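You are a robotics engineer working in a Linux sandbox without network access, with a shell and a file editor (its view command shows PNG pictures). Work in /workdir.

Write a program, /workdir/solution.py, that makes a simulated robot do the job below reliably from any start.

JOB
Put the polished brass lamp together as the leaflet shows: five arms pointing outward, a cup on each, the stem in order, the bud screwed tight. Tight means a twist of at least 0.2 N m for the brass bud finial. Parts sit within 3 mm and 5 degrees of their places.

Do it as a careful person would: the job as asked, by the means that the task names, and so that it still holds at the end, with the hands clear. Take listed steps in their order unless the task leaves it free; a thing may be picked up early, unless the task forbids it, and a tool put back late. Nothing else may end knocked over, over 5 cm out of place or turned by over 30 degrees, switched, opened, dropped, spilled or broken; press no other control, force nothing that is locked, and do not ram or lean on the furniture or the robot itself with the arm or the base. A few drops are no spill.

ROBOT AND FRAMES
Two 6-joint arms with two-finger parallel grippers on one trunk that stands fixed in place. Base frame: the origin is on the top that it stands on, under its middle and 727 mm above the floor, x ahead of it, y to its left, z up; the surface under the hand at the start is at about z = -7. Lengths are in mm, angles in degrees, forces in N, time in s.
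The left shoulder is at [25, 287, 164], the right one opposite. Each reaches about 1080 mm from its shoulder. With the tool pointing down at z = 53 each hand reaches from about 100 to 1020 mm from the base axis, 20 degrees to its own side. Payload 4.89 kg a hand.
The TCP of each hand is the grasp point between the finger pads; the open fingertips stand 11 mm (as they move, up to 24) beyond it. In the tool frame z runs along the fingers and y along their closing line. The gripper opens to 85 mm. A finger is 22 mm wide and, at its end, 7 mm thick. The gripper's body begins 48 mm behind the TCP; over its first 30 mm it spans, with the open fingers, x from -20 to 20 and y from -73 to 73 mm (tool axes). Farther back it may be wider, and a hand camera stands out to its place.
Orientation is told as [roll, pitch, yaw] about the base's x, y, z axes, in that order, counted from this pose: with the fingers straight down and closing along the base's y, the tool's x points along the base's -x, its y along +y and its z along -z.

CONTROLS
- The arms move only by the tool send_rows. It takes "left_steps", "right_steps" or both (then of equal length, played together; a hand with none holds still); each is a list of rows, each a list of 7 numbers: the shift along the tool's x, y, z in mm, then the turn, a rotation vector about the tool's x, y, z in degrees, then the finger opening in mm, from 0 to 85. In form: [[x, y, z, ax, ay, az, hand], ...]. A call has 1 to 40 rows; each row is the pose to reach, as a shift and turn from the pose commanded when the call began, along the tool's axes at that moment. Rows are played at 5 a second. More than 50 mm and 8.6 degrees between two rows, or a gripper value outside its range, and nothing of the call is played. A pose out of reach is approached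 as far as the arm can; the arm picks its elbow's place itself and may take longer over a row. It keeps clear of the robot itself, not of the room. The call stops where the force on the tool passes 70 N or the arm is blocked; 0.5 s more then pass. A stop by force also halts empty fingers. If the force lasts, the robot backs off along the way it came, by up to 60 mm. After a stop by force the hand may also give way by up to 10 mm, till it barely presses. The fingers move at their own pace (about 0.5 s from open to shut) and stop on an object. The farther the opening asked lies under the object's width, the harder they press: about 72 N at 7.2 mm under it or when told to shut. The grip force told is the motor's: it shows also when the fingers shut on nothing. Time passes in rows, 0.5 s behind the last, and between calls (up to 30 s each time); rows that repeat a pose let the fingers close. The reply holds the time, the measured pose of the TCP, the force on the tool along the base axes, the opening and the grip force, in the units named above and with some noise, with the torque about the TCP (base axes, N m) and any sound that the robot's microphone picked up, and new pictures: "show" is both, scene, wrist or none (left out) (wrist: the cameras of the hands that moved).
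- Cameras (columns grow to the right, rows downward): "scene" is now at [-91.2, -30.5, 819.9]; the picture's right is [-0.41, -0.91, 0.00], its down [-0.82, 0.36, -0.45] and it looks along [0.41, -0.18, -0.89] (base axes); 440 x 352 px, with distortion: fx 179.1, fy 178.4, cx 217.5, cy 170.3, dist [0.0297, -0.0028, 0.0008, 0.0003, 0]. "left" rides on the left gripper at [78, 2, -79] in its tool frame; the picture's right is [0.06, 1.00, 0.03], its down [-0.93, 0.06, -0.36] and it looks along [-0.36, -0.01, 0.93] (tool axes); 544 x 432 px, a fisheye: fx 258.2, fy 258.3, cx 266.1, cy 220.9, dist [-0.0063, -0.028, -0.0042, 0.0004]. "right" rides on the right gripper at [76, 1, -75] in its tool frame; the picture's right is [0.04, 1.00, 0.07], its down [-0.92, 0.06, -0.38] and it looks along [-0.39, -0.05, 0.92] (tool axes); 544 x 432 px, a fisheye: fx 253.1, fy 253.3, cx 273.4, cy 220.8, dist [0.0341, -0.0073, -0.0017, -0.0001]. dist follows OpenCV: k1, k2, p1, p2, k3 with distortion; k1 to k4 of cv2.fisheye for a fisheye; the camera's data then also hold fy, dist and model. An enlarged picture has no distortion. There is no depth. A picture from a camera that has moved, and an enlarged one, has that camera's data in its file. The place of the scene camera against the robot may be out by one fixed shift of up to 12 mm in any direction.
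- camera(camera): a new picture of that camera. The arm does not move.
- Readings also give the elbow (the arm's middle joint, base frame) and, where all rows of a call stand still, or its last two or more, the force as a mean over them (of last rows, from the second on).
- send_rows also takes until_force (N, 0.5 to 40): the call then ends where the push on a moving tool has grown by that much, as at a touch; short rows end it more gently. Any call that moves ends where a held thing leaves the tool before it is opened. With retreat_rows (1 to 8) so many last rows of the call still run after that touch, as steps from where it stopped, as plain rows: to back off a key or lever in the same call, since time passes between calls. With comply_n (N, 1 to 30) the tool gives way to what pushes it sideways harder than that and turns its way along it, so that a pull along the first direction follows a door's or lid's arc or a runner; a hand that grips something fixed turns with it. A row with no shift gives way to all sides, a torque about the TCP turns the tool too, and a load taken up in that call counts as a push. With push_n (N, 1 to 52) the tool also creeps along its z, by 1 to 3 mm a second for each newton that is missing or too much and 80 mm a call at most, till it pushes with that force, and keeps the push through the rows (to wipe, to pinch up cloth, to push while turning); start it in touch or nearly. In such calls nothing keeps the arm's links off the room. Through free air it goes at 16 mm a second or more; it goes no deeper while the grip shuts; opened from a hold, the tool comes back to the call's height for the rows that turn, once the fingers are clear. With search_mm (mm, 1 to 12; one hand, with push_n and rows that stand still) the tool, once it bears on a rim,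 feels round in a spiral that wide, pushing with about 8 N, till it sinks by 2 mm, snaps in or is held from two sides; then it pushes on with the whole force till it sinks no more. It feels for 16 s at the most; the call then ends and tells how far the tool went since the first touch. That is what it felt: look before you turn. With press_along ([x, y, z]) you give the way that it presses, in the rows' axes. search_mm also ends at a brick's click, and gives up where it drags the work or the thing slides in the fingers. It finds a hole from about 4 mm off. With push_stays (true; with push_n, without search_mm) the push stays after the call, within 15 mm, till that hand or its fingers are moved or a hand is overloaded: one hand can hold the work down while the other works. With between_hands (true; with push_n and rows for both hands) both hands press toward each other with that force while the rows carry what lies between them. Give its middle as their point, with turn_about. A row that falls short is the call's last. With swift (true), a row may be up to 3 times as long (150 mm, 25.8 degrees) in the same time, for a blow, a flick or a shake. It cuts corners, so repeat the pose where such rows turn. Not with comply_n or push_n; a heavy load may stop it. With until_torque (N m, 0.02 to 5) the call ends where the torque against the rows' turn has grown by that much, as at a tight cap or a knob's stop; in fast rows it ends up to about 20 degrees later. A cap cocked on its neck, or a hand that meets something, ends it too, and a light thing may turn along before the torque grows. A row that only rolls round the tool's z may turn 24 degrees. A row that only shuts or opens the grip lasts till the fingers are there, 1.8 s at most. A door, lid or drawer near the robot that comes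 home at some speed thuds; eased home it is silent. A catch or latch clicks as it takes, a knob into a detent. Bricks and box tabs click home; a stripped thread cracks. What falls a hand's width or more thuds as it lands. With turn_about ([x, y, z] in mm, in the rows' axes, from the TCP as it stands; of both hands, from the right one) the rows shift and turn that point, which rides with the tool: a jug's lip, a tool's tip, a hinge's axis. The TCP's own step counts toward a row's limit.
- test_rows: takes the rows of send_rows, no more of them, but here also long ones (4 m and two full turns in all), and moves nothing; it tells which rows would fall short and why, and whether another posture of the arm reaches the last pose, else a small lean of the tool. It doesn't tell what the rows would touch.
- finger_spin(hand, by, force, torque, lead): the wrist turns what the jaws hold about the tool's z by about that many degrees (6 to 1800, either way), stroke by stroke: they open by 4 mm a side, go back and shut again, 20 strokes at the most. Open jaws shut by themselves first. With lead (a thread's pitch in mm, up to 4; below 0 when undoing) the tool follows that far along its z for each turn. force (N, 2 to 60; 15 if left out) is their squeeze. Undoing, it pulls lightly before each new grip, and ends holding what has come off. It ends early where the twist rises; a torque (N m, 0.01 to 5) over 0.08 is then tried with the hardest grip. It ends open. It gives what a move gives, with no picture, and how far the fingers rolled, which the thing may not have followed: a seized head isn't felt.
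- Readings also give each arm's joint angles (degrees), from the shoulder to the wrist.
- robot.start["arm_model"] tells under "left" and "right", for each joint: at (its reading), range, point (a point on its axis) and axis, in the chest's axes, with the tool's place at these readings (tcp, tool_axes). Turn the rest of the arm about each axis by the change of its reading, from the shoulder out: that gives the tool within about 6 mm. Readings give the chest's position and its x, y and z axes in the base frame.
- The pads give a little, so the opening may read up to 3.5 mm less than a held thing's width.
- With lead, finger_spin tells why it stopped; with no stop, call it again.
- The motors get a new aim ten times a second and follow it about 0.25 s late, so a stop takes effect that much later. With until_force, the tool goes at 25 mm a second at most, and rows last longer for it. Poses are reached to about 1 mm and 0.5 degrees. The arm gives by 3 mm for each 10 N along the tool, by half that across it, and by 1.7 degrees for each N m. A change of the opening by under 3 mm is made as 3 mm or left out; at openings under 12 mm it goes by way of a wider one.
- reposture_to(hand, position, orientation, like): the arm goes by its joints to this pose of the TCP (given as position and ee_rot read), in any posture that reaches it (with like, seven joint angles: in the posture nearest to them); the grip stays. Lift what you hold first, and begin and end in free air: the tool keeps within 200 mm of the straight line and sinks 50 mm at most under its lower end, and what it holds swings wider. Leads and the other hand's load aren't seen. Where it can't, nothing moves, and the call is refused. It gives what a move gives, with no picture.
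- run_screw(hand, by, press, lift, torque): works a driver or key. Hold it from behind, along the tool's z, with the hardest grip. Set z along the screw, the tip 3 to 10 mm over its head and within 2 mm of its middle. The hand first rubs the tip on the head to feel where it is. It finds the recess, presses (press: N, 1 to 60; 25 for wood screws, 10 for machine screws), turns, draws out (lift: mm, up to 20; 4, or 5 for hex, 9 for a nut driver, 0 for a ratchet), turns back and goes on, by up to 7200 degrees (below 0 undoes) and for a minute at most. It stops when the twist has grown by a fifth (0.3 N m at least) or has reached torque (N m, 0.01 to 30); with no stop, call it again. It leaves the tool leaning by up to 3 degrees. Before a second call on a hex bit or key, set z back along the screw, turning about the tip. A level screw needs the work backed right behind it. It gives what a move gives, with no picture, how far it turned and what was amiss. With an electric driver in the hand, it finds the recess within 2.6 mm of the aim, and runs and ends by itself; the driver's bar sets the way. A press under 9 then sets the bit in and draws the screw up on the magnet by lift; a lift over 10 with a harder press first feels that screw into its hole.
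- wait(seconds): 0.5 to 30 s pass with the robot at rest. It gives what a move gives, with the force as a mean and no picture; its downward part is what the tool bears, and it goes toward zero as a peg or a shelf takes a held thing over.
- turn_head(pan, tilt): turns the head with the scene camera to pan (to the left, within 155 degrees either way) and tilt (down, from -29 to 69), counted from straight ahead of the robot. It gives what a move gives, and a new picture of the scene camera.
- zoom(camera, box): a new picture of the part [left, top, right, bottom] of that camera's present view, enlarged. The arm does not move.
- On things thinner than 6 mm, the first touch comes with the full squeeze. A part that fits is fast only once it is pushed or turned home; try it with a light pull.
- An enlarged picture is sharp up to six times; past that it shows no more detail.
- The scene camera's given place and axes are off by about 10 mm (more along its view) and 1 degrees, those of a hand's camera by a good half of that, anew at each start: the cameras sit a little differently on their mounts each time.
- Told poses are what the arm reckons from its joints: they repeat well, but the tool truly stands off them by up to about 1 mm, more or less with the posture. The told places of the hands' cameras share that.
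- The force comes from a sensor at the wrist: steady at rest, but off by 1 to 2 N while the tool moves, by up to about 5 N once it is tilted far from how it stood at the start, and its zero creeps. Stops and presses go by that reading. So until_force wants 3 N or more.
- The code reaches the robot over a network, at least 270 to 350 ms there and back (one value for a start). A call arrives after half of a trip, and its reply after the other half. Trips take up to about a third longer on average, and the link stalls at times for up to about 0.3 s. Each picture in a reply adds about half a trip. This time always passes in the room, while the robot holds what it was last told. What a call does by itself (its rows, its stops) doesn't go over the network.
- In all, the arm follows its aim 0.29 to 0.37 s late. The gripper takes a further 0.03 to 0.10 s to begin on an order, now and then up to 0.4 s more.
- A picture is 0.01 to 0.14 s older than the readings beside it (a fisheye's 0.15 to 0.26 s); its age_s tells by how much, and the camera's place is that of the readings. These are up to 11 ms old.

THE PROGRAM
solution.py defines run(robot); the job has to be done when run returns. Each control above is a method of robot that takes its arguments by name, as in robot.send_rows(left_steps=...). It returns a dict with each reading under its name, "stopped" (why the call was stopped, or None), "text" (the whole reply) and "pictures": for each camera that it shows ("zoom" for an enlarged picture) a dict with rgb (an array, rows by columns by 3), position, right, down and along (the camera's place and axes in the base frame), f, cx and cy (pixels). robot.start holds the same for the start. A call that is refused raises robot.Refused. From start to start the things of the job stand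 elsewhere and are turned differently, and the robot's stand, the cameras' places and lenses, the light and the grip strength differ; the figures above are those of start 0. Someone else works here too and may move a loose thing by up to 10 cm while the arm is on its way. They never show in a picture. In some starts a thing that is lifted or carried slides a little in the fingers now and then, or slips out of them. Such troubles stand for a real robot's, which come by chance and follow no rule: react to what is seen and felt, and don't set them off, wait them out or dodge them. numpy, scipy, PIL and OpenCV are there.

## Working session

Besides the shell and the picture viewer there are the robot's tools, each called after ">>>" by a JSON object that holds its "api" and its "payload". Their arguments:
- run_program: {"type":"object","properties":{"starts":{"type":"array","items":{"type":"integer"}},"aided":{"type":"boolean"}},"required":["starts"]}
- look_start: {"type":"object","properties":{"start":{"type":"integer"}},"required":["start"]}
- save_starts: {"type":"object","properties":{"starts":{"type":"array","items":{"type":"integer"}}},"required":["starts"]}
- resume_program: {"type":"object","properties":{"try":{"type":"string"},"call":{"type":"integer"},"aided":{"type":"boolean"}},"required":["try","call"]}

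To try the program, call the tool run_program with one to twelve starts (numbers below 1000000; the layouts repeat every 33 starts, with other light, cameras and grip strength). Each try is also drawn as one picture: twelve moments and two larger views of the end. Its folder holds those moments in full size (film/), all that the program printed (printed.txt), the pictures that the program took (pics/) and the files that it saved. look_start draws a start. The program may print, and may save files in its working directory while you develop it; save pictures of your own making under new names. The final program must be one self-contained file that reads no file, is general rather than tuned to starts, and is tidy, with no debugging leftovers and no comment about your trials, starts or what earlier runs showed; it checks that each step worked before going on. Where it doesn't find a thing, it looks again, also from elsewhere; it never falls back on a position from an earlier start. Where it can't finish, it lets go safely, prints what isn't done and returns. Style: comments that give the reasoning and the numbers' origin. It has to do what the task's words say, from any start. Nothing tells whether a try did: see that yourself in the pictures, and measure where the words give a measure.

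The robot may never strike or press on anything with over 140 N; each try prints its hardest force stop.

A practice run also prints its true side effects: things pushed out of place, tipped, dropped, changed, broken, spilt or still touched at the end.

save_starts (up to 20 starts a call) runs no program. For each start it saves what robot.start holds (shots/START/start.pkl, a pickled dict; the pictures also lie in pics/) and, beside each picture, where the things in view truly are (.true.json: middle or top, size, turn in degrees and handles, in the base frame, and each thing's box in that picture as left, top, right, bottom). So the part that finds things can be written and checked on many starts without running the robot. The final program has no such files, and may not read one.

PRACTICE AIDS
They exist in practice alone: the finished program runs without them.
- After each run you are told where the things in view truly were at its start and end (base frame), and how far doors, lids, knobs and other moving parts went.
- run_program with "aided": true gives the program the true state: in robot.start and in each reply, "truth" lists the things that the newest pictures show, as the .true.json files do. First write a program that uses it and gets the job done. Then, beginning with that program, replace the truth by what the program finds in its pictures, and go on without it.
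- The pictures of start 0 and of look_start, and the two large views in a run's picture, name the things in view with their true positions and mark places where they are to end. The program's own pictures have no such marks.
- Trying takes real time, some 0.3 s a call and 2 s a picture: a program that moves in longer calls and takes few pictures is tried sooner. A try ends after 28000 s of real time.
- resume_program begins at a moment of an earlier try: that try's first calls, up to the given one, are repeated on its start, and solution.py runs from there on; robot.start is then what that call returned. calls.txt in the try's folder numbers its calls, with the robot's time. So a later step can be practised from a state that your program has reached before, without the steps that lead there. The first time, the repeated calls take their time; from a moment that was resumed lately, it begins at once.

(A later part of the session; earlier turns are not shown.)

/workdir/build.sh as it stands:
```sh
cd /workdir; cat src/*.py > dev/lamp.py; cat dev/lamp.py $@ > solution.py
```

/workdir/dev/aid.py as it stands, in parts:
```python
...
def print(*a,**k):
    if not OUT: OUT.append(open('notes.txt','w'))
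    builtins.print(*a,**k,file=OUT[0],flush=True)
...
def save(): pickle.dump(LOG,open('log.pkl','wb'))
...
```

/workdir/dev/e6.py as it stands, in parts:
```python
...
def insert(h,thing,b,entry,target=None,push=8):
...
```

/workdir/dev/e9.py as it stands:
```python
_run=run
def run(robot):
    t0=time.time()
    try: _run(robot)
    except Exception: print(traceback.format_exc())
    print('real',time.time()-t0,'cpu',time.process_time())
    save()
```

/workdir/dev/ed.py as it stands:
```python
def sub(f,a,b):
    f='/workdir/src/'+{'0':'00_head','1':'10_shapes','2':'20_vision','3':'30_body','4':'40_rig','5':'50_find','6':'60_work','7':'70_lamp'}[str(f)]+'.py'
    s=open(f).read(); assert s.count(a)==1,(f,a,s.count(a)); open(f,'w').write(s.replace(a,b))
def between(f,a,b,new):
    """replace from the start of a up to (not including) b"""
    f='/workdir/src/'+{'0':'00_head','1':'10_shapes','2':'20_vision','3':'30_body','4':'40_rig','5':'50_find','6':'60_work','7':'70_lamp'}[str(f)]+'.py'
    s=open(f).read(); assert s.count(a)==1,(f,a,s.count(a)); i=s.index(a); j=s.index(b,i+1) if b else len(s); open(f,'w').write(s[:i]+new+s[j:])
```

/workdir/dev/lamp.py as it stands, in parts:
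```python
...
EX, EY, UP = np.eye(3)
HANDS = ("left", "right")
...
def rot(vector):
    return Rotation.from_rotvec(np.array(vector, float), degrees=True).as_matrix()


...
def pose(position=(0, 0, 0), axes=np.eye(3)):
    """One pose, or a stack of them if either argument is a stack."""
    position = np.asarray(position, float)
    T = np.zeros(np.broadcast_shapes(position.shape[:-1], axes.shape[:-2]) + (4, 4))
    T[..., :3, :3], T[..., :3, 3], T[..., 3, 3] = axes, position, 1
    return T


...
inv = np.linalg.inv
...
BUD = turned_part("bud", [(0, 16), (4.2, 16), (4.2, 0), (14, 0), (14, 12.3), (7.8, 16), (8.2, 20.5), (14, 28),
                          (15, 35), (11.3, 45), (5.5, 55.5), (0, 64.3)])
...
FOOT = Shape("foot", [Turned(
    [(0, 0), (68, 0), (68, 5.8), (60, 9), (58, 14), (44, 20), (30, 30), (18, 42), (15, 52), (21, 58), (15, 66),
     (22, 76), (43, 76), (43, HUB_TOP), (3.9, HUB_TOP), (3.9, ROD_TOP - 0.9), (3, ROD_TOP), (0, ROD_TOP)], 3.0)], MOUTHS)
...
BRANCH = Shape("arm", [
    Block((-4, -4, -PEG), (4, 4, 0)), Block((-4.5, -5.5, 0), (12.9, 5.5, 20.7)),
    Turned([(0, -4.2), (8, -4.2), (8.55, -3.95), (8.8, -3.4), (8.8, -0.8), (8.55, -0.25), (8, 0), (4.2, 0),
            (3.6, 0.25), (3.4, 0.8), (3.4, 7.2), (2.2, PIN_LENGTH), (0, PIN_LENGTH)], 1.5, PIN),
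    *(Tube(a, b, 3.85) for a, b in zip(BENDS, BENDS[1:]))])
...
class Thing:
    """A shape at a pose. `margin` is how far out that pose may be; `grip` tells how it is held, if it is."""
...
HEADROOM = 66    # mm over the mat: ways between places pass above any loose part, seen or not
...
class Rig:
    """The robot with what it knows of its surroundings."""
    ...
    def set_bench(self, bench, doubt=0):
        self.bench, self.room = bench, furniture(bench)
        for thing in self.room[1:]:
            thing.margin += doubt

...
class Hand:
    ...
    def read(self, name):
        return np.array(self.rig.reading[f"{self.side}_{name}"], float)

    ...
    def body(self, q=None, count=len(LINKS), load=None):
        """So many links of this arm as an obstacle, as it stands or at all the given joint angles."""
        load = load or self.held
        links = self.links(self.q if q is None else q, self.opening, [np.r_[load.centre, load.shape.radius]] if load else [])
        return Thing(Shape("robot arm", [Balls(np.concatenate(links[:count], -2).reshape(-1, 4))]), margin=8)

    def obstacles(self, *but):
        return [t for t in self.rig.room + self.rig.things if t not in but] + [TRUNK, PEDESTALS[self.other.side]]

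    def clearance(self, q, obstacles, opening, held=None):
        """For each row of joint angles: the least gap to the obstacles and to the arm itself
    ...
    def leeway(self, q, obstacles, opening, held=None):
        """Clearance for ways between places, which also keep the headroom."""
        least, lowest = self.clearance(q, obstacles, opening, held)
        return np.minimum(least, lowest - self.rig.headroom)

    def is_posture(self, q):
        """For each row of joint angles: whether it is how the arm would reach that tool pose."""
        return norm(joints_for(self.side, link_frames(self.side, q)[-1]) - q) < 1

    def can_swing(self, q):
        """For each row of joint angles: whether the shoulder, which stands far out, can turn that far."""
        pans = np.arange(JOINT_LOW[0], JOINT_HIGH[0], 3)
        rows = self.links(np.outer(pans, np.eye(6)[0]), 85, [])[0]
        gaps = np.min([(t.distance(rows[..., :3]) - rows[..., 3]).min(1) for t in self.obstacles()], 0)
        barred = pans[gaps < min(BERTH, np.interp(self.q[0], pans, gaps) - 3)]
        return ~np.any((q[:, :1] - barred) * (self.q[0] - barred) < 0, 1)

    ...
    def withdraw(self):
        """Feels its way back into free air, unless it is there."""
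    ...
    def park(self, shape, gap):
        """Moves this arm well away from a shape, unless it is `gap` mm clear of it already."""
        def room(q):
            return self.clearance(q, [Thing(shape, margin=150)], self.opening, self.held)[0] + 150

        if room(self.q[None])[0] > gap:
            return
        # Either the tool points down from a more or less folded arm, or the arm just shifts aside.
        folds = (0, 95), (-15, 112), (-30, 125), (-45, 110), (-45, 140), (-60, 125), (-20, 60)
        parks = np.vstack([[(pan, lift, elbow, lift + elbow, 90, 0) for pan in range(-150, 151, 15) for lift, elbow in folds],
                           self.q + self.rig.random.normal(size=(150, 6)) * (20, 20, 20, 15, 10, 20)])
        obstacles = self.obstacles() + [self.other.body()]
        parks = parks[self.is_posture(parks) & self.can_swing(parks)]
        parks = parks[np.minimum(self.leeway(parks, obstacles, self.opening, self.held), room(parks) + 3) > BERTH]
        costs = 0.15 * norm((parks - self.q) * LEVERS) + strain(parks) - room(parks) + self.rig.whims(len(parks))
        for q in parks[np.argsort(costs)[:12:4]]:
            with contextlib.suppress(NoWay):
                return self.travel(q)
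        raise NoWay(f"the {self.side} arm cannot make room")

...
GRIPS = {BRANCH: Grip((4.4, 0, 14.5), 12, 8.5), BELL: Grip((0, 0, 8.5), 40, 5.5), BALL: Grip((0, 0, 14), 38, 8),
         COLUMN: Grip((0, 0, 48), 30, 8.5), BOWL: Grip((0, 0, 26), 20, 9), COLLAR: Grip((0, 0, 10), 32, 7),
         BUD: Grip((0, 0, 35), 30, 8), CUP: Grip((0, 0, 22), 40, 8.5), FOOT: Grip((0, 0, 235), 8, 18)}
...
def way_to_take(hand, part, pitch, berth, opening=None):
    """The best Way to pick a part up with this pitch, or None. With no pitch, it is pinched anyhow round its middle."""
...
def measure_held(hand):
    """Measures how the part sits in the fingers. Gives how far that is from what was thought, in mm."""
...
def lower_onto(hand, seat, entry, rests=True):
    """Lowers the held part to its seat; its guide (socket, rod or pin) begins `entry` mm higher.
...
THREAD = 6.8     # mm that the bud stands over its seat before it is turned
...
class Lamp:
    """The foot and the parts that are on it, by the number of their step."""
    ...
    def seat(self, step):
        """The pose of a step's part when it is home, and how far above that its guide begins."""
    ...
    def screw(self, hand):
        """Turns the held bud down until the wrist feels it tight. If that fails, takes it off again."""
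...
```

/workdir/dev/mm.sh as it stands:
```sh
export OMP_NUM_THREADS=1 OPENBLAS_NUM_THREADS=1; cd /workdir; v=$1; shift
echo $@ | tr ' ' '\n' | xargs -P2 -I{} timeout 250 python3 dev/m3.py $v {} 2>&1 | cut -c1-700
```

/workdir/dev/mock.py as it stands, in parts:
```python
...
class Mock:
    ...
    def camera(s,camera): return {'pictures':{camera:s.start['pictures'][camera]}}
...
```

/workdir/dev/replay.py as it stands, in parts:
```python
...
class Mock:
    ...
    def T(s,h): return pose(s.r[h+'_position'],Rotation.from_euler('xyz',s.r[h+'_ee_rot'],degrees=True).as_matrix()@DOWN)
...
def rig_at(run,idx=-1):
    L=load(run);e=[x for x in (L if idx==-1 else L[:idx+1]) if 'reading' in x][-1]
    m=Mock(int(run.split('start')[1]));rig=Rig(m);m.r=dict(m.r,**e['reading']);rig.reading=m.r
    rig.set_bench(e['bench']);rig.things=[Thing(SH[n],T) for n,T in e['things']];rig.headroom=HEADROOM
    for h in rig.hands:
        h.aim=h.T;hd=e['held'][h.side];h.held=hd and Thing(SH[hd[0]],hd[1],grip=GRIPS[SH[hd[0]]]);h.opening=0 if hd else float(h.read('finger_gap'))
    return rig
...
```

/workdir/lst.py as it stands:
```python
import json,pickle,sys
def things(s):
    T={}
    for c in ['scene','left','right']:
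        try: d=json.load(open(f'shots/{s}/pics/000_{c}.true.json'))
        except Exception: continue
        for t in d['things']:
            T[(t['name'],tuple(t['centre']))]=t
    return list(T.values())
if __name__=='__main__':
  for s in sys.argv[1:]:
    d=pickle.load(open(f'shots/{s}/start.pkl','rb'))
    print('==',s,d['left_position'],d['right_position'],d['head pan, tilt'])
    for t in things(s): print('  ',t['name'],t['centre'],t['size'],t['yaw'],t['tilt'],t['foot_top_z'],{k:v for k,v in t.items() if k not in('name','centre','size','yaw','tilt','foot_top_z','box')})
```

```bash
cd /workdir && cat src/10_shapes.py src/20_vision.py
```

```text
# ----------------------------------------------------------------------------
# The lamp's parts. Each shape tells its signed distance (for clearance and for
# what hides what) and the edges that a camera at `eye` would see of it.
# ----------------------------------------------------------------------------


def along_line(a, b, spacing):
    """Evenly spaced edge samples from a to b, as rows of point and tangent."""
    n = max(1, round(norm(b - a) / spacing))
    t = (np.arange(n)[:, None] + 0.5) / n
    return np.hstack([a + t * (b - a), np.tile(unit(b - a), (n, 1))])


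class Turned:
    """A solid of revolution about z, from its section as (radius, height)."""

    CELL = 0.2     # mm; resolution of the distance table
    CREASE = 42    # polished brass shows no line where the section bends less

    def __init__(self, section, spacing=2.0, at=(0, 0, 0)):
        self.section, self.spacing, self.at = np.array(section, float), spacing, np.array(at, float)
        step = unit(np.roll(self.section, -1, 0) - self.section)
        self.normals = np.c_[step[:, 1], -step[:, 0]]
        self.sharp = angle(step, np.roll(step, 1, 0)) > self.CREASE
        counts = [max(16, round(2 * np.pi * r / spacing)) if r else 0 for r, _ in self.section]
        self.corner = np.repeat(np.arange(len(counts)), counts)
        turn = np.concatenate([np.linspace(0, 2 * np.pi, n, endpoint=False) for n in counts])
        (r, z), c, s = self.section[self.corner].T, np.cos(turn), np.sin(turn)
        self.outward = np.c_[c, s]
        self.rings = np.c_[r * c, r * s, z, -s, c, 0 * z]
        self.low = np.array([0, self.section[:, 1].min() - 20])
        self.high = self.section.max(0) + 20
        lines = np.vstack([along_line(*np.insert(pair, 1, 0, 1), 8)[:, :3] for pair in zip(self.section, self.section[1:])])
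        self.skin = np.vstack([self.rings[::4, :3], lines]) + self.at

    @cached_property
    def table(self):
        solid = np.zeros(np.ceil((self.high - self.low) / self.CELL).astype(int)[::-1] + 1, np.uint8)
        cv2.fillPoly(solid, [np.round((self.section - self.low) / self.CELL).astype(np.int32)], 1)
        depth = np.maximum(ndimage.distance_transform_edt(solid) - 1, 0)
        return (ndimage.distance_transform_edt(1 - solid) - depth) * self.CELL

    def distance(self, points):
        p = points - self.at
        r, z = np.hypot(p[..., 0], p[..., 1]), p[..., 2]
        rc, zc = np.minimum(r, self.high[0]), np.clip(z, self.low[1], self.high[1])
        near = self.table[((zc - self.low[1]) / self.CELL + 0.5).astype(int), (rc / self.CELL + 0.5).astype(int)]
        # Beyond the table, which ends 20 mm from the solid, this is a close lower bound.
        beyond = np.hypot(r - rc, z - zc)
        return np.where(beyond > 0, np.sqrt(near ** 2 + beyond * (beyond + 40)), near)

    def edges(self, eye):
        eye = eye - self.at
        (r, z), (nr, nz) = self.section.T, self.normals.T
        offset = nz * (eye[2] - z) - nr * r   # a face is seen where offset + nr * reach > 0
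        reach = self.outward @ eye[:2]
        after, before = (offset[i] + nr[i] * reach > 0 for i in (self.corner, self.corner - 1))
        rows = [self.rings[(after != before) | (after & self.sharp[self.corner])]]
        rho = np.hypot(eye[0], eye[1])
        for i in np.flatnonzero(np.abs(offset[:-1]) < np.abs(nr[:-1]) * rho):
            for side in (1, -1):   # the two lines where a cone turns away from the eye
                turn = np.arctan2(eye[1], eye[0]) + side * np.arccos(-offset[i] / (nr[i] * rho))
                ends = [np.array([r[k] * np.cos(turn), r[k] * np.sin(turn), z[k]]) for k in (i, i + 1)]
                rows.append(along_line(*ends, self.spacing))
        return np.vstack(rows) + np.r_[self.at, 0, 0, 0]


class Block:
    def __init__(self, low, high):
        self.low, self.high = np.array(low, float), np.array(high, float)
        self.skin = np.array(list(itertools.product(*zip(self.low, self.high))))

    @cached_property
    def lines(self):
        return np.vstack([along_line(a, b, 2.0) for a, b in itertools.combinations(self.skin, 2)
                          if np.count_nonzero(a - b) == 1])

    def distance(self, points):
        return box_distance(points, self.low, self.high)

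    def edges(self, eye):
        return self.lines


class Tube:
    def __init__(self, a, b, radius):
        self.a, self.b, self.radius = np.array(a, float), np.array(b, float), radius
        self.line = along_line(self.a, self.b, 2.5)
        self.skin = np.vstack([end + radius * side * np.eye(3) for end in (self.a, self.b) for side in (1, -1)])

    def distance(self, points):
        return segment_distance(points, self.a, self.b) - self.radius

    def edges(self, eye):
        side = np.r_[self.radius * unit(np.cross(self.b - self.a, eye - self.a)), 0, 0, 0]
        return np.vstack([self.line + side, self.line - side])


class Outline:
    """A closed line on a face, such as the mouth of a socket."""

    def __init__(self, corners, spacing):
        self.lines = np.vstack([along_line(a, b, spacing) for a, b in zip(corners, np.roll(corners, -1, 0))])

    def edges(self, eye):
        return self.lines


class Shape:
    """A part: its solids, the lines on them, and a ball (centre, radius) round it."""

    def __init__(self, name, solids, outlines=()):
        self.name, self.solids, self.outlines = name, solids, list(outlines)
        self.skin = np.vstack([s.skin for s in solids])
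        self.centre = (self.skin.min(0) + self.skin.max(0)) / 2
        if len(solids) == 1 and isinstance(solids[0], Turned):
            self.centre[:2] = 0
        self.height, self.radius = self.skin[:, 2].max(), norm(self.skin - self.centre).max()
        self.march = 0.7 + min(1.8 * self.radius, 110) * np.linspace(0, 1, 32) ** 1.7

    def distance(self, points):
        return np.min([s.distance(points) for s in self.solids], 0)

    @lru_cache(256)
    def edges(self, eye):
        """Points and tangents of the edges that the part itself doesn't hide."""
        eye = np.array(eye)
        rows = np.vstack([s.edges(eye) for s in self.solids + self.outlines])
        rays = rows[:, None, :3] + self.march[:, None] * unit(eye - rows[:, :3])[:, None]
        rows = rows[self.distance(rays).min(1) > -0.3]
        # Rings seen edge on fall on one line, which must count only once.
        seen_at = unit(rows[:, :3] - eye) * norm(self.centre - eye)
        rows = rows[np.sort(np.unique((seen_at / 1.3).round(), axis=0, return_index=True)[1])]
        return rows[:, :3], rows[:, 3:]


def turned_part(name, section):
    return Shape(name, [Turned(section)])


# Sections measured on enlarged side views. Each part's origin is the middle of
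# the face that it stands on in the finished lamp.
BORE = 4.6
BELL = turned_part("bell", [(BORE, 0), (20, 0), (20, 9), (15.5, 13), (10.8, 22.5), (13, 26), (BORE, 26)])
BALL = turned_part("ball", [(BORE, 0), (11, 0), (16, 4), (19, 10), (19, 18), (16, 24), (11, 28), (BORE, 28)])
COLUMN = turned_part("column", [(BORE, 0), (15, 0), (15, 8), (10, 11), (10, 22), (13, 26), (10, 30), (10, 41),
                                (15, 44), (15, 52), (BORE, 52)])
BOWL = turned_part("bowl", [(BORE, 0), (17, 0), (17, 3), (32, 6.3), (44, 16), (47, 18), (44, 18), (32, 9),
                            (11, 5.5), (10, 8), (10, 34), (BORE, 34)])
COLLAR = turned_part("collar", [(BORE, 0), (11, 0), (16, 3), (16, 13), (11, 16), (BORE, 16)])
BUD = turned_part("bud", [(0, 16), (4.2, 16), (4.2, 0), (14, 0), (14, 12.3), (7.8, 16), (8.2, 20.5), (14, 28),
                          (15, 35), (11.3, 45), (5.5, 55.5), (0, 64.3)])
CUP = turned_part("cup", [(0, 10), (4, 10), (4, 0), (10.8, 0), (10.5, 3), (7.6, 5), (7.6, 10), (16.5, 13),
                          (19.4, 16), (20, 26), (18, 26), (16, 18), (0, 18)])

# The foot: a hub with five square sockets, and the rod with its threaded tip.
HUB_TOP, ROD_TOP, SOCKET_RING, SOCKET = 98.0, 266.6, 30.0, 8.5
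MOUTHS = [Outline(apply(pose(axes=rot(72 * k * UP)) @ pose((SOCKET_RING, 0, HUB_TOP)),
                        SOCKET / 2 * np.array([(1, 1, 0), (-1, 1, 0), (-1, -1, 0), (1, -1, 0)])), 1.5)
          for k in range(5)]
FOOT = Shape("foot", [Turned(
    [(0, 0), (68, 0), (68, 5.8), (60, 9), (58, 14), (44, 20), (30, 30), (18, 42), (15, 52), (21, 58), (15, 66),
     (22, 76), (43, 76), (43, HUB_TOP), (3.9, HUB_TOP), (3.9, ROD_TOP - 0.9), (3, ROD_TOP), (0, ROD_TOP)], 3.0)], MOUTHS)
PLAIN_FOOT = Shape("foot", FOOT.solids)
SOCKETS = Shape("sockets", [Tube(HUB_TOP * UP, ROD_TOP * UP, 3.9)], MOUTHS)   # all that shows how the foot is turned

# One of the lamp's five arms, called a branch here to tell it from the robot's:
# a square peg under a block, a bent tube, and a plate with a pin for the cup.
# Its origin is the root of the peg, and x points outward.
PEG, PIN, PIN_LENGTH = 17.0, np.array([74.4, 0, 19.6]), 8.9
BENDS = [(12.7, 0, 11.4), (24.1, 0, 8.4), (34.5, 0, -6.7), (48.2, 0, -14.5), (63.7, 0, -10.8), (74.4, 0, 2.3),
         (74.4, 0, 15.6)]
BRANCH = Shape("arm", [
    Block((-4, -4, -PEG), (4, 4, 0)), Block((-4.5, -5.5, 0), (12.9, 5.5, 20.7)),
    Turned([(0, -4.2), (8, -4.2), (8.55, -3.95), (8.8, -3.4), (8.8, -0.8), (8.55, -0.25), (8, 0), (4.2, 0),
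            (3.6, 0.25), (3.4, 0.8), (3.4, 7.2), (2.2, PIN_LENGTH), (0, PIN_LENGTH)], 1.5, PIN),
    *(Tube(a, b, 3.85) for a, b in zip(BENDS, BENDS[1:]))])


class Balls:
    """A solid made of balls, given as rows of centre and radius."""

    def __init__(self, rows):
        self.rows = rows
        self.skin = np.vstack([rows[:, :3] + rows[:, 3:], rows[:, :3] - rows[:, 3:]])

    def distance(self, points):
        gaps = cdist(points.reshape(-1, 3), self.rows[:, :3]) - self.rows[:, 3]
        return gaps.min(1).reshape(points.shape[:-1])


class Thing:
    """A shape at a pose. `margin` is how far out that pose may be; `grip` tells how it is held, if it is."""

    def __init__(self, shape, T=np.eye(4), margin=0.0, grip=None):
        self.shape, self.T, self.margin, self.grip = shape, T, margin, grip

    @property
    def centre(self):
        return apply(self.T, self.shape.centre)

    @property
    def axis(self):
        return self.T[:3, 2]

    @property
    def pegged(self):
        """Whether it is a branch that stands in a hole."""
        return self.shape is BRANCH and angle(self.axis, UP) < 15

    def distance(self, points):
        return self.shape.distance(into(self.T, points)) - self.margin

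    def hides(self, eye, points):
        """Which of the points it keeps from the eye: each ray walks on by its distance from it."""
        ray, length = unit(points - eye), norm(points - eye)
        middle = ray @ (self.centre - eye)
        half = np.sqrt(np.maximum((self.shape.radius + self.margin) ** 2 - norm(self.centre - eye) ** 2
                                  + middle ** 2, 0))
        gone, end = np.maximum(middle - half, 0), np.minimum(middle + half, length - 1.5)
        hidden, walking = np.zeros(len(points), bool), np.flatnonzero(gone < end)
        for _ in range(24):
            if len(walking):
                free = self.distance(eye + gone[walking, None] * ray[walking])
                hidden[walking] = free < 0.1
                gone[walking] += np.maximum(free, 1)
                walking = walking[~hidden[walking] & (gone[walking] < end[walking])]
        return hidden

# ----------------------------------------------------------------------------
# Seeing. Polished brass mirrors the mat and the room, so its colour says
# little; parts are known by their edges, and placed by fitting their shapes.
# ----------------------------------------------------------------------------

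FINE = (3, 2, 1.5, 1, 1, 0.7, 0.7)   # mm; how far each round of a fit looks for edges


def sample(image, uv):
    """Bilinear look-up of an image at an (n, m, 2) array of pixels."""
    return cv2.remap(image, uv.astype(np.float32), None, cv2.INTER_LINEAR)


class View:
    """A picture with its camera. `mount` corrects the camera's told place."""

    BINS = 12   # edge directions that the coarse search tells apart

    def __init__(self, picture, mount=np.eye(4), blockers=()):
        self.picture, self.rgb = picture, picture["rgb"]
        self.told = pose(picture["position"], axes_along(picture["along"], picture["right"]))
        self.T = self.told @ mount
        self.size = np.array(self.rgb.shape[1::-1])
        self.focal = np.array([picture["f"], picture.get("fy", picture["f"])])
        self.middle = np.array([picture["cx"], picture["cy"]])
        self.blockers = list(blockers)   # the things that may stand before what is looked for

    @property
    def eye(self):
        return self.T[:3, 3]

    def pixels(self, p):
        """Pixels of points in the camera's own frame, after OpenCV's lens models."""
        model = self.picture.get("model")
        if model == "fisheye":
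            r = np.hypot(p[..., 0], p[..., 1]) + 1e-9
            t = np.arctan2(r, p[..., 2])
            bent = t * np.polyval([*self.picture["dist"][::-1], 1], t * t)
            xy = p[..., :2] * np.where(t < 1.0, bent / r, 99)[..., None]   # black beyond 1 rad
        else:
            xy = p[..., :2] / np.maximum(p[..., 2:], 1e-3)
            if model:
                k1, k2 = self.picture["dist"][:2]   # the other terms are under a pixel
                r2 = np.minimum(np.sum(xy * xy, -1, keepdims=True), 4)
                xy = xy * (1 + k1 * r2 + k2 * r2 * r2)
        return xy * self.focal + self.middle

    def project(self, points):
        return self.pixels(into(self.T, points))

    def within(self, uv, border=3):
        return np.all((uv > border) & (uv < self.size - 1 - border), -1)

    def sees(self, points, border=3):
        seen = self.within(self.project(points), border)
        for thing in self.blockers:
            seen[seen] = ~thing.hides(self.eye, points[seen])
        return seen

    def scale(self, point):
        """Pixels to the millimetre at a point."""
        p = into(self.T, point)
        return self.focal[0] / max(norm(p) if self.picture.get("model") == "fisheye" else p[2], 1)

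    @cached_property
    def channels(self):
        """Log brightness and two log colour ratios: a shadow changes only the first."""
        r, g, b = np.log(cv2.GaussianBlur(self.rgb.astype(np.float32), (0, 0), 0.8) + 16).transpose(2, 0, 1)
        return np.dstack([(r + g + b) / 3, 1.5 * (r - g), 1.5 * (g - b)])

    @cached_property
    def slopes(self):
        """The channels' slopes along columns and rows."""
        return [cv2.Sobel(self.channels, cv2.CV_32F, *d, scale=1 / 8) for d in ((1, 0), (0, 1))]

    @cached_property
    def gradient(self):
        """The slopes in units of the picture's grain."""
        gx, gy = self.slopes
        grain = max(np.median(np.sqrt((gx * gx + gy * gy).sum(-1))[::4, ::4]), 0.003)
        return gx / grain, gy / grain

    def shrunk(self, point, scale):
        """This view with no more than so many pixels to the millimetre at a point."""
        size = np.round(self.size * np.clip(scale / self.scale(point), 0.03, 1)).astype(int)
        (f, fy), (cx, cy) = self.focal * size / self.size, (self.middle + 0.5) * size / self.size - 0.5
        rgb = cv2.resize(self.rgb, tuple(size), interpolation=cv2.INTER_AREA)
        return View({**self.picture, "rgb": rgb, "f": f, "fy": fy, "cx": cx, "cy": cy}, inv(self.told) @ self.T)

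    @cached_property
    def evidence(self):
        """For each direction of the normal, a map of how near (within 3 pixels) a clear edge runs."""
        gx, gy = self.slopes
        xx, xy, yy = (gx * gx).sum(-1), (gx * gy).sum(-1), (gy * gy).sum(-1)
        turn, strength = 0.5 * np.arctan2(2 * xy, xx - yy), np.sqrt(np.hypot(2 * xy, xx - yy))
        here, across = np.dstack(np.meshgrid(*map(np.arange, self.size))), np.dstack([np.cos(turn), np.sin(turn)])
        crest = strength >= np.maximum(sample(strength, here + across), sample(strength, here - across))
        clear = crest * strength ** 2 / (strength ** 2 + 0.025 ** 2)   # wood grain stays under 0.01 a pixel
        maps = []
        for k in range(self.BINS):
            edge = clear * (np.cos(2 * (turn - np.pi * k / self.BINS)) > 0.8)
            spread = [share * cv2.dilate(edge, cv2.getStructuringElement(cv2.MORPH_ELLIPSE, (size, size)))
                      for size, share in ((1, 1), (3, 0.9), (5, 0.55), (7, 0.2))]
            maps.append(np.max(spread, 0))
        return np.array(maps)

    def edges_of(self, shape, T):
        """The shape's edge points in view (in its own frame), their pixels and image normals."""
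        local, tangents = shape.edges(tuple(into(T, self.eye).round()))
        points = apply(T, local)
        uv = self.project(points)
        seen = self.sees(points)
        d = self.project(points + 0.1 * tangents @ T[:3, :3].T) - uv
        seen &= norm(d) > 0.02 * self.scale(T[:3, 3])   # not seen end on
        d = unit(d[seen])
        return local[seen], uv[seen], np.c_[d[:, 1], -d[:, 0]]

    def part_in_view(self, shape, T):
        """How much of the shape's outline is neither hidden nor outside the picture."""
        return self.sees(apply(T, shape.edges(tuple(into(T, self.eye).round()))[0])).mean()

    def nearest_edges(self, uv, normals, reach, length):
        """For each pixel the offset along its normal to a like-directed edge, and its clarity (0 to 1)."""
        steps = np.arange(-int(reach) - 2, int(reach) + 3)
        at = uv[:, None] + steps[:, None] * normals[:, None]
        side = length / 4 * np.c_[normals[:, 1], -normals[:, 0]][:, None]
        gx, gy = (sum(sample(g, at + k * side) for k in range(-2, 3)) / 5 for g in self.gradient)
        nx, ny = normals.T[:, :, None, None]
        strength = np.maximum(norm(gx * nx + gy * ny) - 1.5 * norm(gx * ny - gy * nx), 0)
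        a, b, c = strength[:, :-2], strength[:, 1:-1], strength[:, 2:]
        clarity = b * b / (b * b + 2.5) * ((b >= a) & (b > c))
        best = np.argmax(clarity * b ** 0.3 * np.exp(-(steps[1:-1] / reach) ** 2), 1)
        a, b, c, clarity = (x[np.arange(len(uv)), best] for x in (a, b, c, clarity))
        return steps[best + 1] + np.clip(0.5 * (c - a) / np.maximum(2 * b - a - c, 1e-6), -1, 1), clarity


def nudge(T, step, centre=np.zeros(3)):
    """T shifted by step[:3] and turned by step[3:] about `centre`, all in its own axes."""
    return T @ pose(centre + step[:3], rot(step[3:])) @ pose(-centre)


def edge_equations(view, shape, T, reach):
    """Linear equations that pull a shape's edges onto the picture's, looking `reach` mm either way.

    Gives the slopes for a nudge of the part and for one of the camera, the offsets
    (all in mm at the part), and each edge point's support between 0 and 1.
    """
    local, uv, normals = view.edges_of(shape, T)
    if not len(uv):
        return np.zeros((0, 6)), np.zeros((0, 6)), np.zeros(0), np.zeros(0)
    seen_from = inv(view.T) @ T
    p = apply(seen_from, local)
    slope = np.stack([np.sum((view.pixels(p + 0.01 * e) - uv) * normals, -1) for e in np.eye(3)], -1) / 0.01
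    scale = np.median(norm(slope))
    reach = max(reach * scale, 1.5)
    offset, clarity = view.nearest_edges(uv, normals, reach, np.clip(2 * scale, 4, 10))
    support = clarity * np.maximum(1 - (offset / (1.2 * reach)) ** 2, 0) ** 2
    slope /= scale
    own = slope @ seen_from[:3, :3]
    return (np.c_[own, np.radians(np.cross(local - shape.centre, own))],
            -np.c_[slope, np.radians(np.cross(p, slope))], offset / scale, support)


def solve(slopes, offsets, weights, stiffness, slack=0):
    """Weighted least squares, with springs that hold each unknown to `slack`."""
    return np.linalg.solve(slopes.T @ (slopes * weights[:, None]) + np.diag(stiffness),
                           slopes.T @ (offsets * weights) + stiffness * slack)


def fit(shape, T, views, reaches, doubt, axes=np.eye(3)):
    """Refines a pose. `doubt` is how far it may be out: mm along, degrees about the given axes.

    Gives the pose and the support of each edge point.
    """
    stiffness, gone = 1 / np.maximum(doubt, 1e-4) ** 2, np.zeros(6)
    for reach in reaches:
        slopes, _, offsets, support = map(np.concatenate, zip(*(edge_equations(v, shape, T, reach) for v in views)))
        to_own = np.kron(np.eye(2), T[:3, :3].T @ axes)
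        # Neighbouring edge points err together, so each counts as good to `reach` only.
        step = solve(slopes @ to_own, offsets, support / reach ** 2, stiffness, -gone)
        T, gone = nudge(T, to_own @ step, shape.centre), gone + step
    return T, support


def proof(support):
    """How strongly edge points speak for a fit. Those of a wrong shape find about half the full support."""
    return support.sum() - 0.5 * len(support)


def share(support):
    """The mean support, marked down where only a few points are in view."""
    return support.sum() / (len(support) + 5)


def sweep(view, shape, poses, shifts):
    """Slides a shape's edges over a coarse view. Gives each pose's best (score, shifted pose), the best first."""
    results = []
    for T in poses:
        local, uv, normals = (x[::1 + len(x) // 140] for x in view.edges_of(shape, T))
        if len(uv) < 15:
            continue
        bins = np.round(np.arctan2(normals[:, 1], normals[:, 0]) / np.pi * view.BINS).astype(int) % view.BINS
        rates = view.project(apply(T, local)[:, None] + np.eye(3)) - uv[:, None]   # pixels to the millimetre
        u, v = (np.clip(uv[:, k, None] + 0.5 + rates[..., k] @ shifts.T, 0, view.size[k] - 1).astype(int)
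                for k in (0, 1))
        scores = view.evidence[bins[:, None], v, u].sum(0) / (len(uv) + 10)   # few points prove little
        results.append((scores.max(), pose(shifts[scores.argmax()]) @ T))
    return sorted(results, key=lambda result: -result[0])


def refit(shape, T, view, shifts, doubt):
    """Fits a shape from a pose and from the best of its shifted ones. Gives the better fit."""
    guesses = [T] + [shifted for _, shifted in sweep(view.shrunk(apply(T, shape.centre), 1.2), shape, [T], shifts)]
    return max((fit(shape, guess, [view], FINE, doubt) for guess in guesses), key=lambda f: share(f[1]))


def disc(radius, step):
    """Level shifts up to a radius."""
    along = np.arange(-(radius // step), radius // step + 1) * step
    shifts = grid(along, along).reshape(-1, 3)
    return shifts[norm(shifts) <= radius]
```

```bash
cd /workdir && cat dev/m3.py dev/ed.py dev/show.sh; cat dev/t30.py
```

```text
# kinematic mock of the whole build with perfect perception
from replay import *
import lamp as M
_route=Hand.route;_c=M.close_on
class Stop(Exception): pass
def run1(n,verbose=False):
    rig=rig_true(n);m=rig.robot;ev=[]
    for s in KIT-collections.Counter(t.shape for t in rig.things):
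        spot=free_spots(rig,s,rot(88*EX) if s is BUD else None)[3];rig.things.append(Thing(s,pose(spot[:3,3],rot(n*77.*UP)@spot[:3,:3])))
    def route(h,goal):
        try: return _route(h,goal)
        except NoWay:
            ev.append(str((h.side,h.q.astype(int).tolist(),why(h,h.q),goal.astype(int).tolist(),why(h,goal),'other',h.other.q.astype(int).tolist())));dump(rig,n)
            if sum(e[0]=='(' for e in ev)>1: raise Stop
            raise
    Hand.route=route
    def nt(tag,view=None,**k):
        if tag=='pick': ev.append(k['side'][0]+k['part'][:5]+'%d'%(180-angle(k['T'][:3,2],UP)+.5)+('!%d'%k['cost'] if k['cost']>600 else '')+'!ROUGH'*(k['pitch'] is None))
        if tag=='lifted': ev.append('FOOT')
    def mh(h):
        if h.held.shape is BRANCH:
            t=Thing(BRANCH,h.T@h.held.T)
            if not rig.face(t.centre,*side_on(t),hands=[h.other],beside=True): ev.append('NOSIDE')
        return 0
    def insp(s,h,step):
        p=s.parts[step]
        if p.shape is BRANCH and not rig.face(p.centre,*side_on(p),[p]): ev.append('NOINSP')
    rig.holes={i:pose(t.T[:3,3],axes_along(UP,t.T[:3,0])) for i,t in enumerate(rig.things) if t.shape is BRANCH}
    def pr(s):
        ev.append('<'+s[9:]+'>');dump(rig,n)
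        if sum(e[0]=='<' for e in ev)>1: raise Stop
    M.note=nt;M.look_again=lambda h,p:np.zeros(3);M.measure_held=mh;M.print=pr
    def co(hand,part,tool,load): m.width=load.grip.width;_c(hand,part,tool,load)
    M.close_on=co;M.lower_onto=lambda h,seat,e,r=1:h.move(tool_for(h,seat))
    Lamp.measure=lambda *a:None;Lamp.screw=lambda *a:None;Lamp.inspect=insp;Lamp.find_again=lambda s:ev.append(str(into(rig.bench,s.foot.T[:3,3])[:2].round()))
    t0=time.time();L=Lamp(rig,rig.foot)
    try: L.build();L.stand_back();r='ok'
    except (Trouble,Stop) as e: r='FAIL'
    picks=len([e for e in ev if e[0] in 'lr'])
    print(n,r,picks,'%.0fs'%(time.time()-t0),' '.join(ev if verbose or r!='ok' or picks>21 else [e for e in ev if e[0] not in 'lr' or '!' in e]),flush=True)
for n in sys.argv[2:]: run1(int(n),sys.argv[1]=='v')
def sub(f,a,b):
    f='/workdir/src/'+{'0':'00_head','1':'10_shapes','2':'20_vision','3':'30_body','4':'40_rig','5':'50_find','6':'60_work','7':'70_lamp'}[str(f)]+'.py'
    s=open(f).read(); assert s.count(a)==1,(f,a,s.count(a)); open(f,'w').write(s.replace(a,b))
def between(f,a,b,new):
    """replace from the start of a up to (not including) b"""
    f='/workdir/src/'+{'0':'00_head','1':'10_shapes','2':'20_vision','3':'30_body','4':'40_rig','5':'50_find','6':'60_work','7':'70_lamp'}[str(f)]+'.py'
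    s=open(f).read(); assert s.count(a)==1,(f,a,s.count(a)); i=s.index(a); j=s.index(b,i+1) if b else len(s); open(f,'w').write(s[:i]+new+s[j:])
# usage: show.sh RUN [pattern]
for d in /workdir/runs/$1_start*; do echo "== ${d##*/}"; grep -E "${2:-STOP s|Error|Trouble|together|Giving|^The |leant|sound|heard|^real}" $d/notes.txt | cut -c1-${3:-160} | uniq -c | sed 's/^ *1 //' | head -${4:-14}; done
from replay import *
rig=rig_at('mock_start22');l,r=rig.hands
t=[t for t in rig.things if t.shape is BRANCH and t.T[2,3]<50][0]
w=way_to_take(r,t,42,3);r.opening=w.opening
q=w.q;B=r.body(np.array([q[0],q[len(q)//2],q[-1]]),load=w.load)
print(l.q,r.q,q[0],q[-1])
for pan in range(-150,151,30):
    print(pan,[(int(l.clearance(Q:=np.array([(pan,a,b,a+b,90,0.)]),[Thing(B.shape)],l.opening)[0][0]),int(l.leeway(Q,l.obstacles()+[r.body()],l.opening)[0])) for a,b in ((0, 95), (-15, 112), (-30, 125), (-45, 110), (-45, 140), (-60, 125), (-20, 60))])
```

```bash
cd /workdir && cat > dev/t30.py <<'E'
from replay import *
rig=rig_at('mock_start22');l,r=rig.hands
t=[t for t in rig.things if t.shape is BRANCH and t.T[2,3]<50][0]
w=way_to_take(r,t,42,3);r.opening=w.opening
q=w.q;B=r.body(np.array([q[0],q[len(q)//2],q[-1]]),load=w.load)
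print(l.q,r.q,q[0],q[-1])
F=[(a,b,p) for a in (-45,-30,-15,0,15,30) for b in (30,45,60,80,100,125) for p in (0,-40,40)]
for pan in range(-150,151,15):
    Q=np.array([(pan,a,b,a+b-p,90,0.) for a,b,p in F])
    g=np.minimum(l.clearance(Q,[Thing(B.shape)],l.opening)[0]+3,l.leeway(Q,l.obstacles()+[r.body()],l.opening))
    ok=l.is_posture(Q)&l.can_swing(Q)
    print(pan,[(F[i],int(g[i])) for i in np.argsort(-g)[:60] if ok[i]][:5])
E
cd dev && python3 t30.py
```

```text
[ 13.99 -32.37 136.01  95.37  45.33 -54.8 ] [ 54.96 -18.53 140.33 141.85 103.48  32.57] [ 77.08  37.07  83.83  79.66 106.93 -18.37] [ 77.08  29.08  71.    58.84 106.93 -18.37]
-150 [((-30, 60, 0), 6), ((-15, 30, 0), 1), ((-45, 100, 40), 0), ((-30, 60, 40), -10), ((-45, 100, 0), -18)]
-135 [((-15, 30, 0), -2), ((-30, 60, 0), -10), ((-30, 60, 40), -12), ((-45, 100, 40), -41), ((-45, 100, 0), -41)]
-120 [((-15, 30, 0), -10), ((-15, 45, 40), -36), ((-15, 30, 40), -45), ((-30, 60, 0), -46), ((-30, 80, 40), -46)]
-105 [((-15, 45, 40), -10), ((-15, 30, 0), -24), ((-15, 45, 0), -29), ((-15, 30, -40), -32), ((-15, 30, 40), -45)]
-90 [((-15, 45, 40), -39), ((-15, 45, 0), -41), ((-15, 30, 0), -44), ((-15, 30, 40), -45), ((-15, 60, 40), -56)]
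-75 [((-15, 30, 40), -45), ((-15, 30, 0), -51), ((-15, 80, 40), -69), ((-15, 45, 40), -71), ((-15, 45, 0), -75)]
-60 [((-15, 125, 0), -37), ((-15, 125, 40), -37), ((-15, 30, 0), -43), ((-15, 30, 40), -45), ((-15, 100, 40), -53)]
-45 [((0, 125, 0), -33), ((0, 125, 40), -39), ((0, 100, 40), -54), ((15, 125, 0), -55), ((0, 100, 0), -58)]
-30 [((0, 100, 40), -66), ((0, 80, 40), -67), ((15, 125, 0), -71), ((0, 125, 40), -80), ((0, 100, 0), -84)]
-15 [((-45, 100, 0), -90), ((-45, 100, -40), -90), ((-45, 100, 40), -90), ((-45, 125, 0), -90), ((-45, 125, -40), -90)]
0 [((-45, 100, 0), -66), ((-45, 100, -40), -66), ((-45, 100, 40), -66), ((-45, 125, 0), -66), ((-45, 125, -40), -66)]
15 [((-45, 100, 40), -36), ((-45, 100, 0), -36), ((-45, 100, -40), -36), ((-45, 125, -40), -36), ((-30, 80, -40), -43)]
30 [((-30, 60, 0), -13), ((-30, 60, -40), -13), ((-30, 60, 40), -13), ((-30, 80, 0), -13), ((-30, 100, -40), -13)]
45 [((-15, 45, -40), 6), ((-15, 45, 40), 6), ((-15, 60, 0), 6), ((-15, 60, -40), 6), ((-15, 60, 40), 6)]
60 [((-15, 45, -40), 27), ((-15, 45, 40), 27), ((-15, 60, 0), 27), ((-15, 60, -40), 27), ((-15, 60, 40), 27)]
75 [((-15, 45, 40), 29), ((-15, 30, 0), 29), ((-15, 45, 0), 29), ((-15, 60, 40), 29), ((-15, 30, -40), 29)]
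90 [((0, 30, 40), 8), ((-15, 80, 40), -3), ((-15, 60, 0), -3), ((-15, 45, 40), -3), ((-15, 45, 0), -3)]
105 [((0, 30, 40), 29), ((0, 30, 0), 27), ((0, 80, 40), -22), ((0, 80, 0), -32), ((-15, 100, 40), -32)]
120 [((0, 30, 0), 27), ((0, 30, 40), 27), ((0, 45, 0), 27), ((0, 45, 40), 27), ((0, 30, -40), 17)]
135 [((15, 100, 40), 26), ((15, 100, 0), 26), ((15, 125, -40), 25), ((15, 60, 40), 25), ((15, 80, 40), 15)]
150 [((15, 30, 0), 9), ((15, 30, 40), 9), ((15, 45, 0), 9), ((15, 100, 40), 9), ((15, 45, 40), 9)]
```

```bash
cd /workdir && python3 - <<'E'
import sys;sys.path.insert(0,'dev')
from ed import *
between(4,"        folds = (0, 95)","        obstacles = self.obstacles() + [self.other.body()]\n        parks = parks[self.is",
'''        folds = itertools.product(range(-150, 151, 15), range(-60, 16, 15), (45, 65, 90, 110, 125, 140))
        parks = np.vstack([[(pan, lift, elbow, lift + elbow, 90, 0) for pan, lift, elbow in folds],
                           self.q + self.rig.random.normal(size=(150, 6)) * (20, 20, 20, 15, 10, 20)])
''')
sub(4,"parks[np.argsort(costs)[:12:4]]","parks[np.argsort(costs)[:24:8]]")
E
sh build.sh dev/aid.py dev/e9.py; time sh dev/mm.sh q 22 0 1 2 3 4 5 6 7 8 9 10 11 12 13 14
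```

```text
0 ok 18 63s ('right', [80, 23, 91, 61, 130, 108], ([], 'self', 60, 'low', 158), [90, -30, 65, 35, 90, 0], ([], 'self', 60, 'low', 446), 'other', [68, -2, 71, 113, 117, 129]) [  13. -182.]
22 ok 20 83s rcup20!ROUGH [ -13. -203.]
1 ok 19 47s [-108. -243.]
2 ok 19 42s [  12. -233.]
3 ok 18 39s [  11. -266.]
4 ok 17 40s [ -89. -181.]
6 ok 18 37s FOOT [  80. -270.] [  80. -270.]
5 ok 17 61s [ -54. -247.]
7 ok 17 36s [ -93. -254.]
8 ok 17 36s [  21. -160.]
9 ok 17 47s [   9. -213.]
10 ok 17 42s [   4. -198.]
12 ok 17 37s [-133. -237.]
11 ok 19 44s NOSIDE [  -1. -137.]
13 ok 18 45s [ -43. -253.]
14 ok 18 47s ('right', [2, -7, 106, 105, 84, -140], ([], 'self', 60, 'low', 258), [-66, 12, 115, 42, 70, 62], ([], 'self', 60, 'low', 151), 'other', [62, 23, 91, 119, 113, 77]) NOSIDE [  -5. -239.]
real	6m19.308s
user	11m4.245s
sys	1m9.136s
```

```bash
cd /workdir && sed -n 343,352p runs/021_start63/calls.txt | cut -c1-200; grep -n -E "bench|bud|lamp " runs/021_start63/notes.txt | cut -c1-200 | sed -n '1,2p;14,22p'
```

```text
343 822.7 s zoom
344 824.7 s send_rows
345 827.3 s send_rows
346 828.5 s send_rows
347 830.0 s send_rows
348 895.2 s finger_spin
349 965.6 s finger_spin
350 1004.7 s finger_spin
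351 1016.8 s finger_spin
352 1029.5 s finger_spin
7:6 30s bench T=[293.3 80.9 0.6 t0.0 h6.0] braid=0.827
24:23 63s recognise place=[322.40 -360.44 14.61] best=bud [327.1 -369.6 14.9 t88.9 h37.7] share=0.797 proof=46.8 rival=0 in_view=1
140:138 678s lamp best=foot [223.5 -138.8 0.5 t0.0 h-36.9] moved=[0.35 0.53 -0.01] share=0.802 n=398
148:146 731s lamp best=foot [223.7 -139.7 0.5 t0.0 h-36.9] moved=[0.20 -0.90 -0.01] share=0.792 n=350
155:153 780s lamp best=foot [223.3 -139.6 0.5 t0.0 h-36.9] moved=[-0.37 0.10 -0.01] share=0.805 n=292
158:156 794s pick side=right part=bud T=[525.0 -113.9 42.2 t180.0 h165.0] out=[0.00 0.00 90.00] cost=33.3 pitch=0
159:157 806s again best=bud [525.0 -113.9 -8.4 t0.0 h-0.0] moved=[0.08 0.01 -0.00] share=0.87 in_view=1
161:159 822s held best=bud [223.8 -140.4 305.7 t0.4 h13.4] moved=[-0.08 0.00 0.58] turn=[0.06 -0.31 -0.00] share=0.763 gap=[29.20]
162:160 822s lamp best=foot [224.0 -139.5 0.5 t0.0 h-36.9] moved=[0.72 0.12 -0.01] share=0.831 n=266
178:Trouble: the bud did not screw home.
179:Trouble: the bud slipped out of the fingers.
```

```bash
cd /workdir && cat > dev/e12.py <<'E'
def run(robot):
    st=dict(robot.start);st['pictures']={h:robot.camera(camera=h)['pictures'][h] for h in HANDS}
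    mode=[0]
    class R:
        start=st;Refused=robot.Refused
        def __getattr__(s,n): return getattr(robot,n)
        def finger_spin(s,**k):
            r=robot.finger_spin(**k)
            builtins.print('spin',k['by'],r['time'],r['right_position'],r['right_ee_rot'],r['right_finger_gap'],r['right_ft_force'],r['stopped'],{a:b for a,b in r.items() if not a.startswith(('left','right','chest','head','text','pict','time','stopped','truth'))})
            if mode[0] and r['stopped']: r['stopped']=r['stopped'].replace('rose to the torque','XXX')
            return r
        def send_rows(s,**k):
            r=robot.send_rows(**k)
            if 'push_n' in k:
                builtins.print('twist',r['time'],r['right_position'],r['right_ee_rot'],r['right_ft_force'],r['right_wrist_torque'],r['stopped'])
                if mode[0]==2: r['stopped']=None
            return r
    rig=Rig(R());l,h=rig.hands
    rig.set_bench(pose((293.3,80.9,0.6),rot(6*UP)));rig.headroom=HEADROOM
    foot=Thing(FOOT,pose((224,-139.5,0.5),rot(-36.9*UP)));rig.things=[foot]
    L=Lamp(rig,foot)
    h.held=Thing(BUD,inv(h.T)@pose((224,-139.5,0.5+254+THREAD)),grip=GRIPS[BUD]);h.opening=0
    top=h.T
    for mode[0] in (2,0):
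        try: L.screw(h);builtins.print('ok')
        except Trouble as t: builtins.print(t)
        builtins.print(h.T[:3,3]-top[:3,3],h.read('finger_gap'),h.read('ft_force'))
        if mode[0]:
            h.way_out=pose(30*UP)@h.aim;h.withdraw();builtins.print('up',h.T[:3,3]-top[:3,3],h.read('finger_gap'),h.read('ft_force'))
            builtins.print(measure_held(h),(h.T@h.held.T)[:3,3])
            s,e=L.seat(10);lower_onto(h,s@pose(THREAD*UP),e-THREAD)
    save()
E
sh build.sh dev/aid.py dev/e12.py
```

```text
(no output)
```

>>> {"api": "resume_program", "payload": {"try": "021_start63", "call": 347}}

```text
start 63: the program crashed; ended at 1244 s after 24 calls; force stops 0; side effects: lamp bud is still touched; picture: runs/026_start63/film.png
truly, at the start (base frame, mm): branch lamp foot middle [224.0, -141.0, 134.0], turned -163.0 degrees; brass lamp arm middle [182.0, 70.0, 38.0], turned 96.0 degrees; brass lamp arm middle [237.0, 76.0, 38.0], turned 98.0 degrees; brass lamp arm middle [293.0, 82.0, 38.0], turned 96.0 degrees; brass lamp arm middle [349.0, 88.0, 38.0], turned 96.0 degrees; brass lamp arm middle [405.0, 94.0, 38.0], turned 96.0 degrees; small oil cup middle [74.0, 187.0, 5.0], turned -25.0 degrees; small oil cup middle [247.0, -504.0, 14.0], turned -80.0 degrees; small oil cup middle [313.0, -28.0, 14.0], turned 2.0 degrees; small oil cup middle [351.0, 184.0, 14.0], turned 116.0 degrees; small oil cup middle [397.0, -169.0, 14.0], turned 178.0 degrees; brass bell piece middle [270.0, 202.0, 14.0], turned -157.0 degrees; brass ball piece middle [334.0, 245.0, 15.0], turned -162.0 degrees; brass column middle [246.0, -384.0, 27.0], turned 124.0 degrees; large oil bowl middle [391.0, -459.0, 18.0], turned 179.0 degrees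; brass collar middle [215.0, -281.0, 9.0], turned 127.0 degrees
truly, at the end (base frame, mm): branch lamp foot middle [224.0, -139.0, 134.0], turned -163.0 degrees; brass lamp arm middle [202.0, -205.0, 102.0], turned -109.0 degrees; brass lamp arm middle [280.0, -180.0, 102.0], turned -36.0 degrees; brass lamp arm middle [155.0, -139.0, 102.0], turned 179.0 degrees; brass lamp arm middle [280.0, -99.0, 102.0], turned 35.0 degrees; brass lamp arm middle [203.0, -73.0, 102.0], turned 107.0 degrees; small oil cup middle [74.0, 187.0, 5.0], turned -25.0 degrees; small oil cup middle [247.0, -504.0, 14.0], turned -80.0 degrees; small oil cup middle [313.0, -28.0, 14.0], turned 2.0 degrees; small oil cup middle [351.0, 184.0, 14.0], turned 116.0 degrees; small oil cup middle [397.0, -169.0, 14.0], turned 178.0 degrees; brass bell piece middle [224.0, -139.0, 112.0], turned -1.0 degrees; brass ball piece middle [224.0, -139.0, 139.0], turned -23.0 degrees; large oil bowl middle [223.0, -140.0, 222.0], turned -88.0 degrees; brass collar middle [224.0, -140.0, 247.0], turned -159.0 degrees; brass bud finial middle [224.0, -139.0, 294.0], turned -173.0 degrees
spin 900 896.5 [223.8, -139.3, 309.5] [0.1, 0.4, -1.5] 43.7 [-0.1, 0.0, -1.4] None {'fingers rolled': 900.0, 'strokes': 7}
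spin 900 960.6 [223.9, -139.4, 303.3] [-0.1, 0.1, -1.7] 43.7 [-0.3, 0.4, -0.8] None {'fingers rolled': 900.0, 'strokes': 7}
spin 900 999.8 [224.0, -139.2, 302.9] [-0.1, 0.5, 30.4] 42.8 [0.6, 0.0, -1.2] the twist at the wrist rose to the torque asked for {'fingers rolled': 361.0, 'strokes': 5}
twist 1005.9 [224.2, -139.2, 302.9] [-0.1, -0.3, 28.3] [-0.4, 1.1, -0.3] [-0.14, 0.04, -0.54] stopped in row 12 (right hand): the torque grew by the amount asked; the commanded pose is now the measured one
spin -900 1069.9 [224.2, -139.3, 305.7] [-0.3, -0.4, -170.2] 44.1 [0.0, 0.1, -1.8] None {'fingers rolled': -701.0, 'strokes': 6}
spin -900 1147.6 [223.9, -139.4, 307.8] [-0.9, -0.3, -170.3] 44.1 [-0.1, 0.4, -1.8] None {'fingers rolled': -900.0, 'strokes': 6}
spin -900 1214.2 [224.1, -139.2, 311.9] [-0.6, -0.7, -170.4] 43.7 [-0.1, 0.4, -1.2] None {'fingers rolled': -720.0, 'strokes': 5}
spin -900 1233.5 [224.3, -138.8, 314.0] [-0.1, 0.1, -170.4] 29.2 [0.1, -0.5, -3.7] it has come off its thread and is still held {'fingers rolled': -180.0, 'strokes': 2}
the bud did not screw home
[0.3 0.5 0.9] 29.2 [-0.1 -0.2 -3.7]
up [ 0.1  0.3 31.6] 29.2 [-0.3  0.2 -3.5]
0.5929828765481305 [ 224.3  -138.63  292.83]
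Traceback (most recent call last):
  File "solution.py", line 2164, in run
    s,e=L.seat(10);lower_onto(h,s@pose(THREAD*UP),e-THREAD)
                   ~~~~~~~~~~^^^^^^^^^^^^^^^^^^^^^^^^^^^^^^
  File "solution.py", line 1650, in lower_onto
    raise Trouble(f"the {name} missed its seat")
<run_path>.Trouble: the bud missed its seat
```

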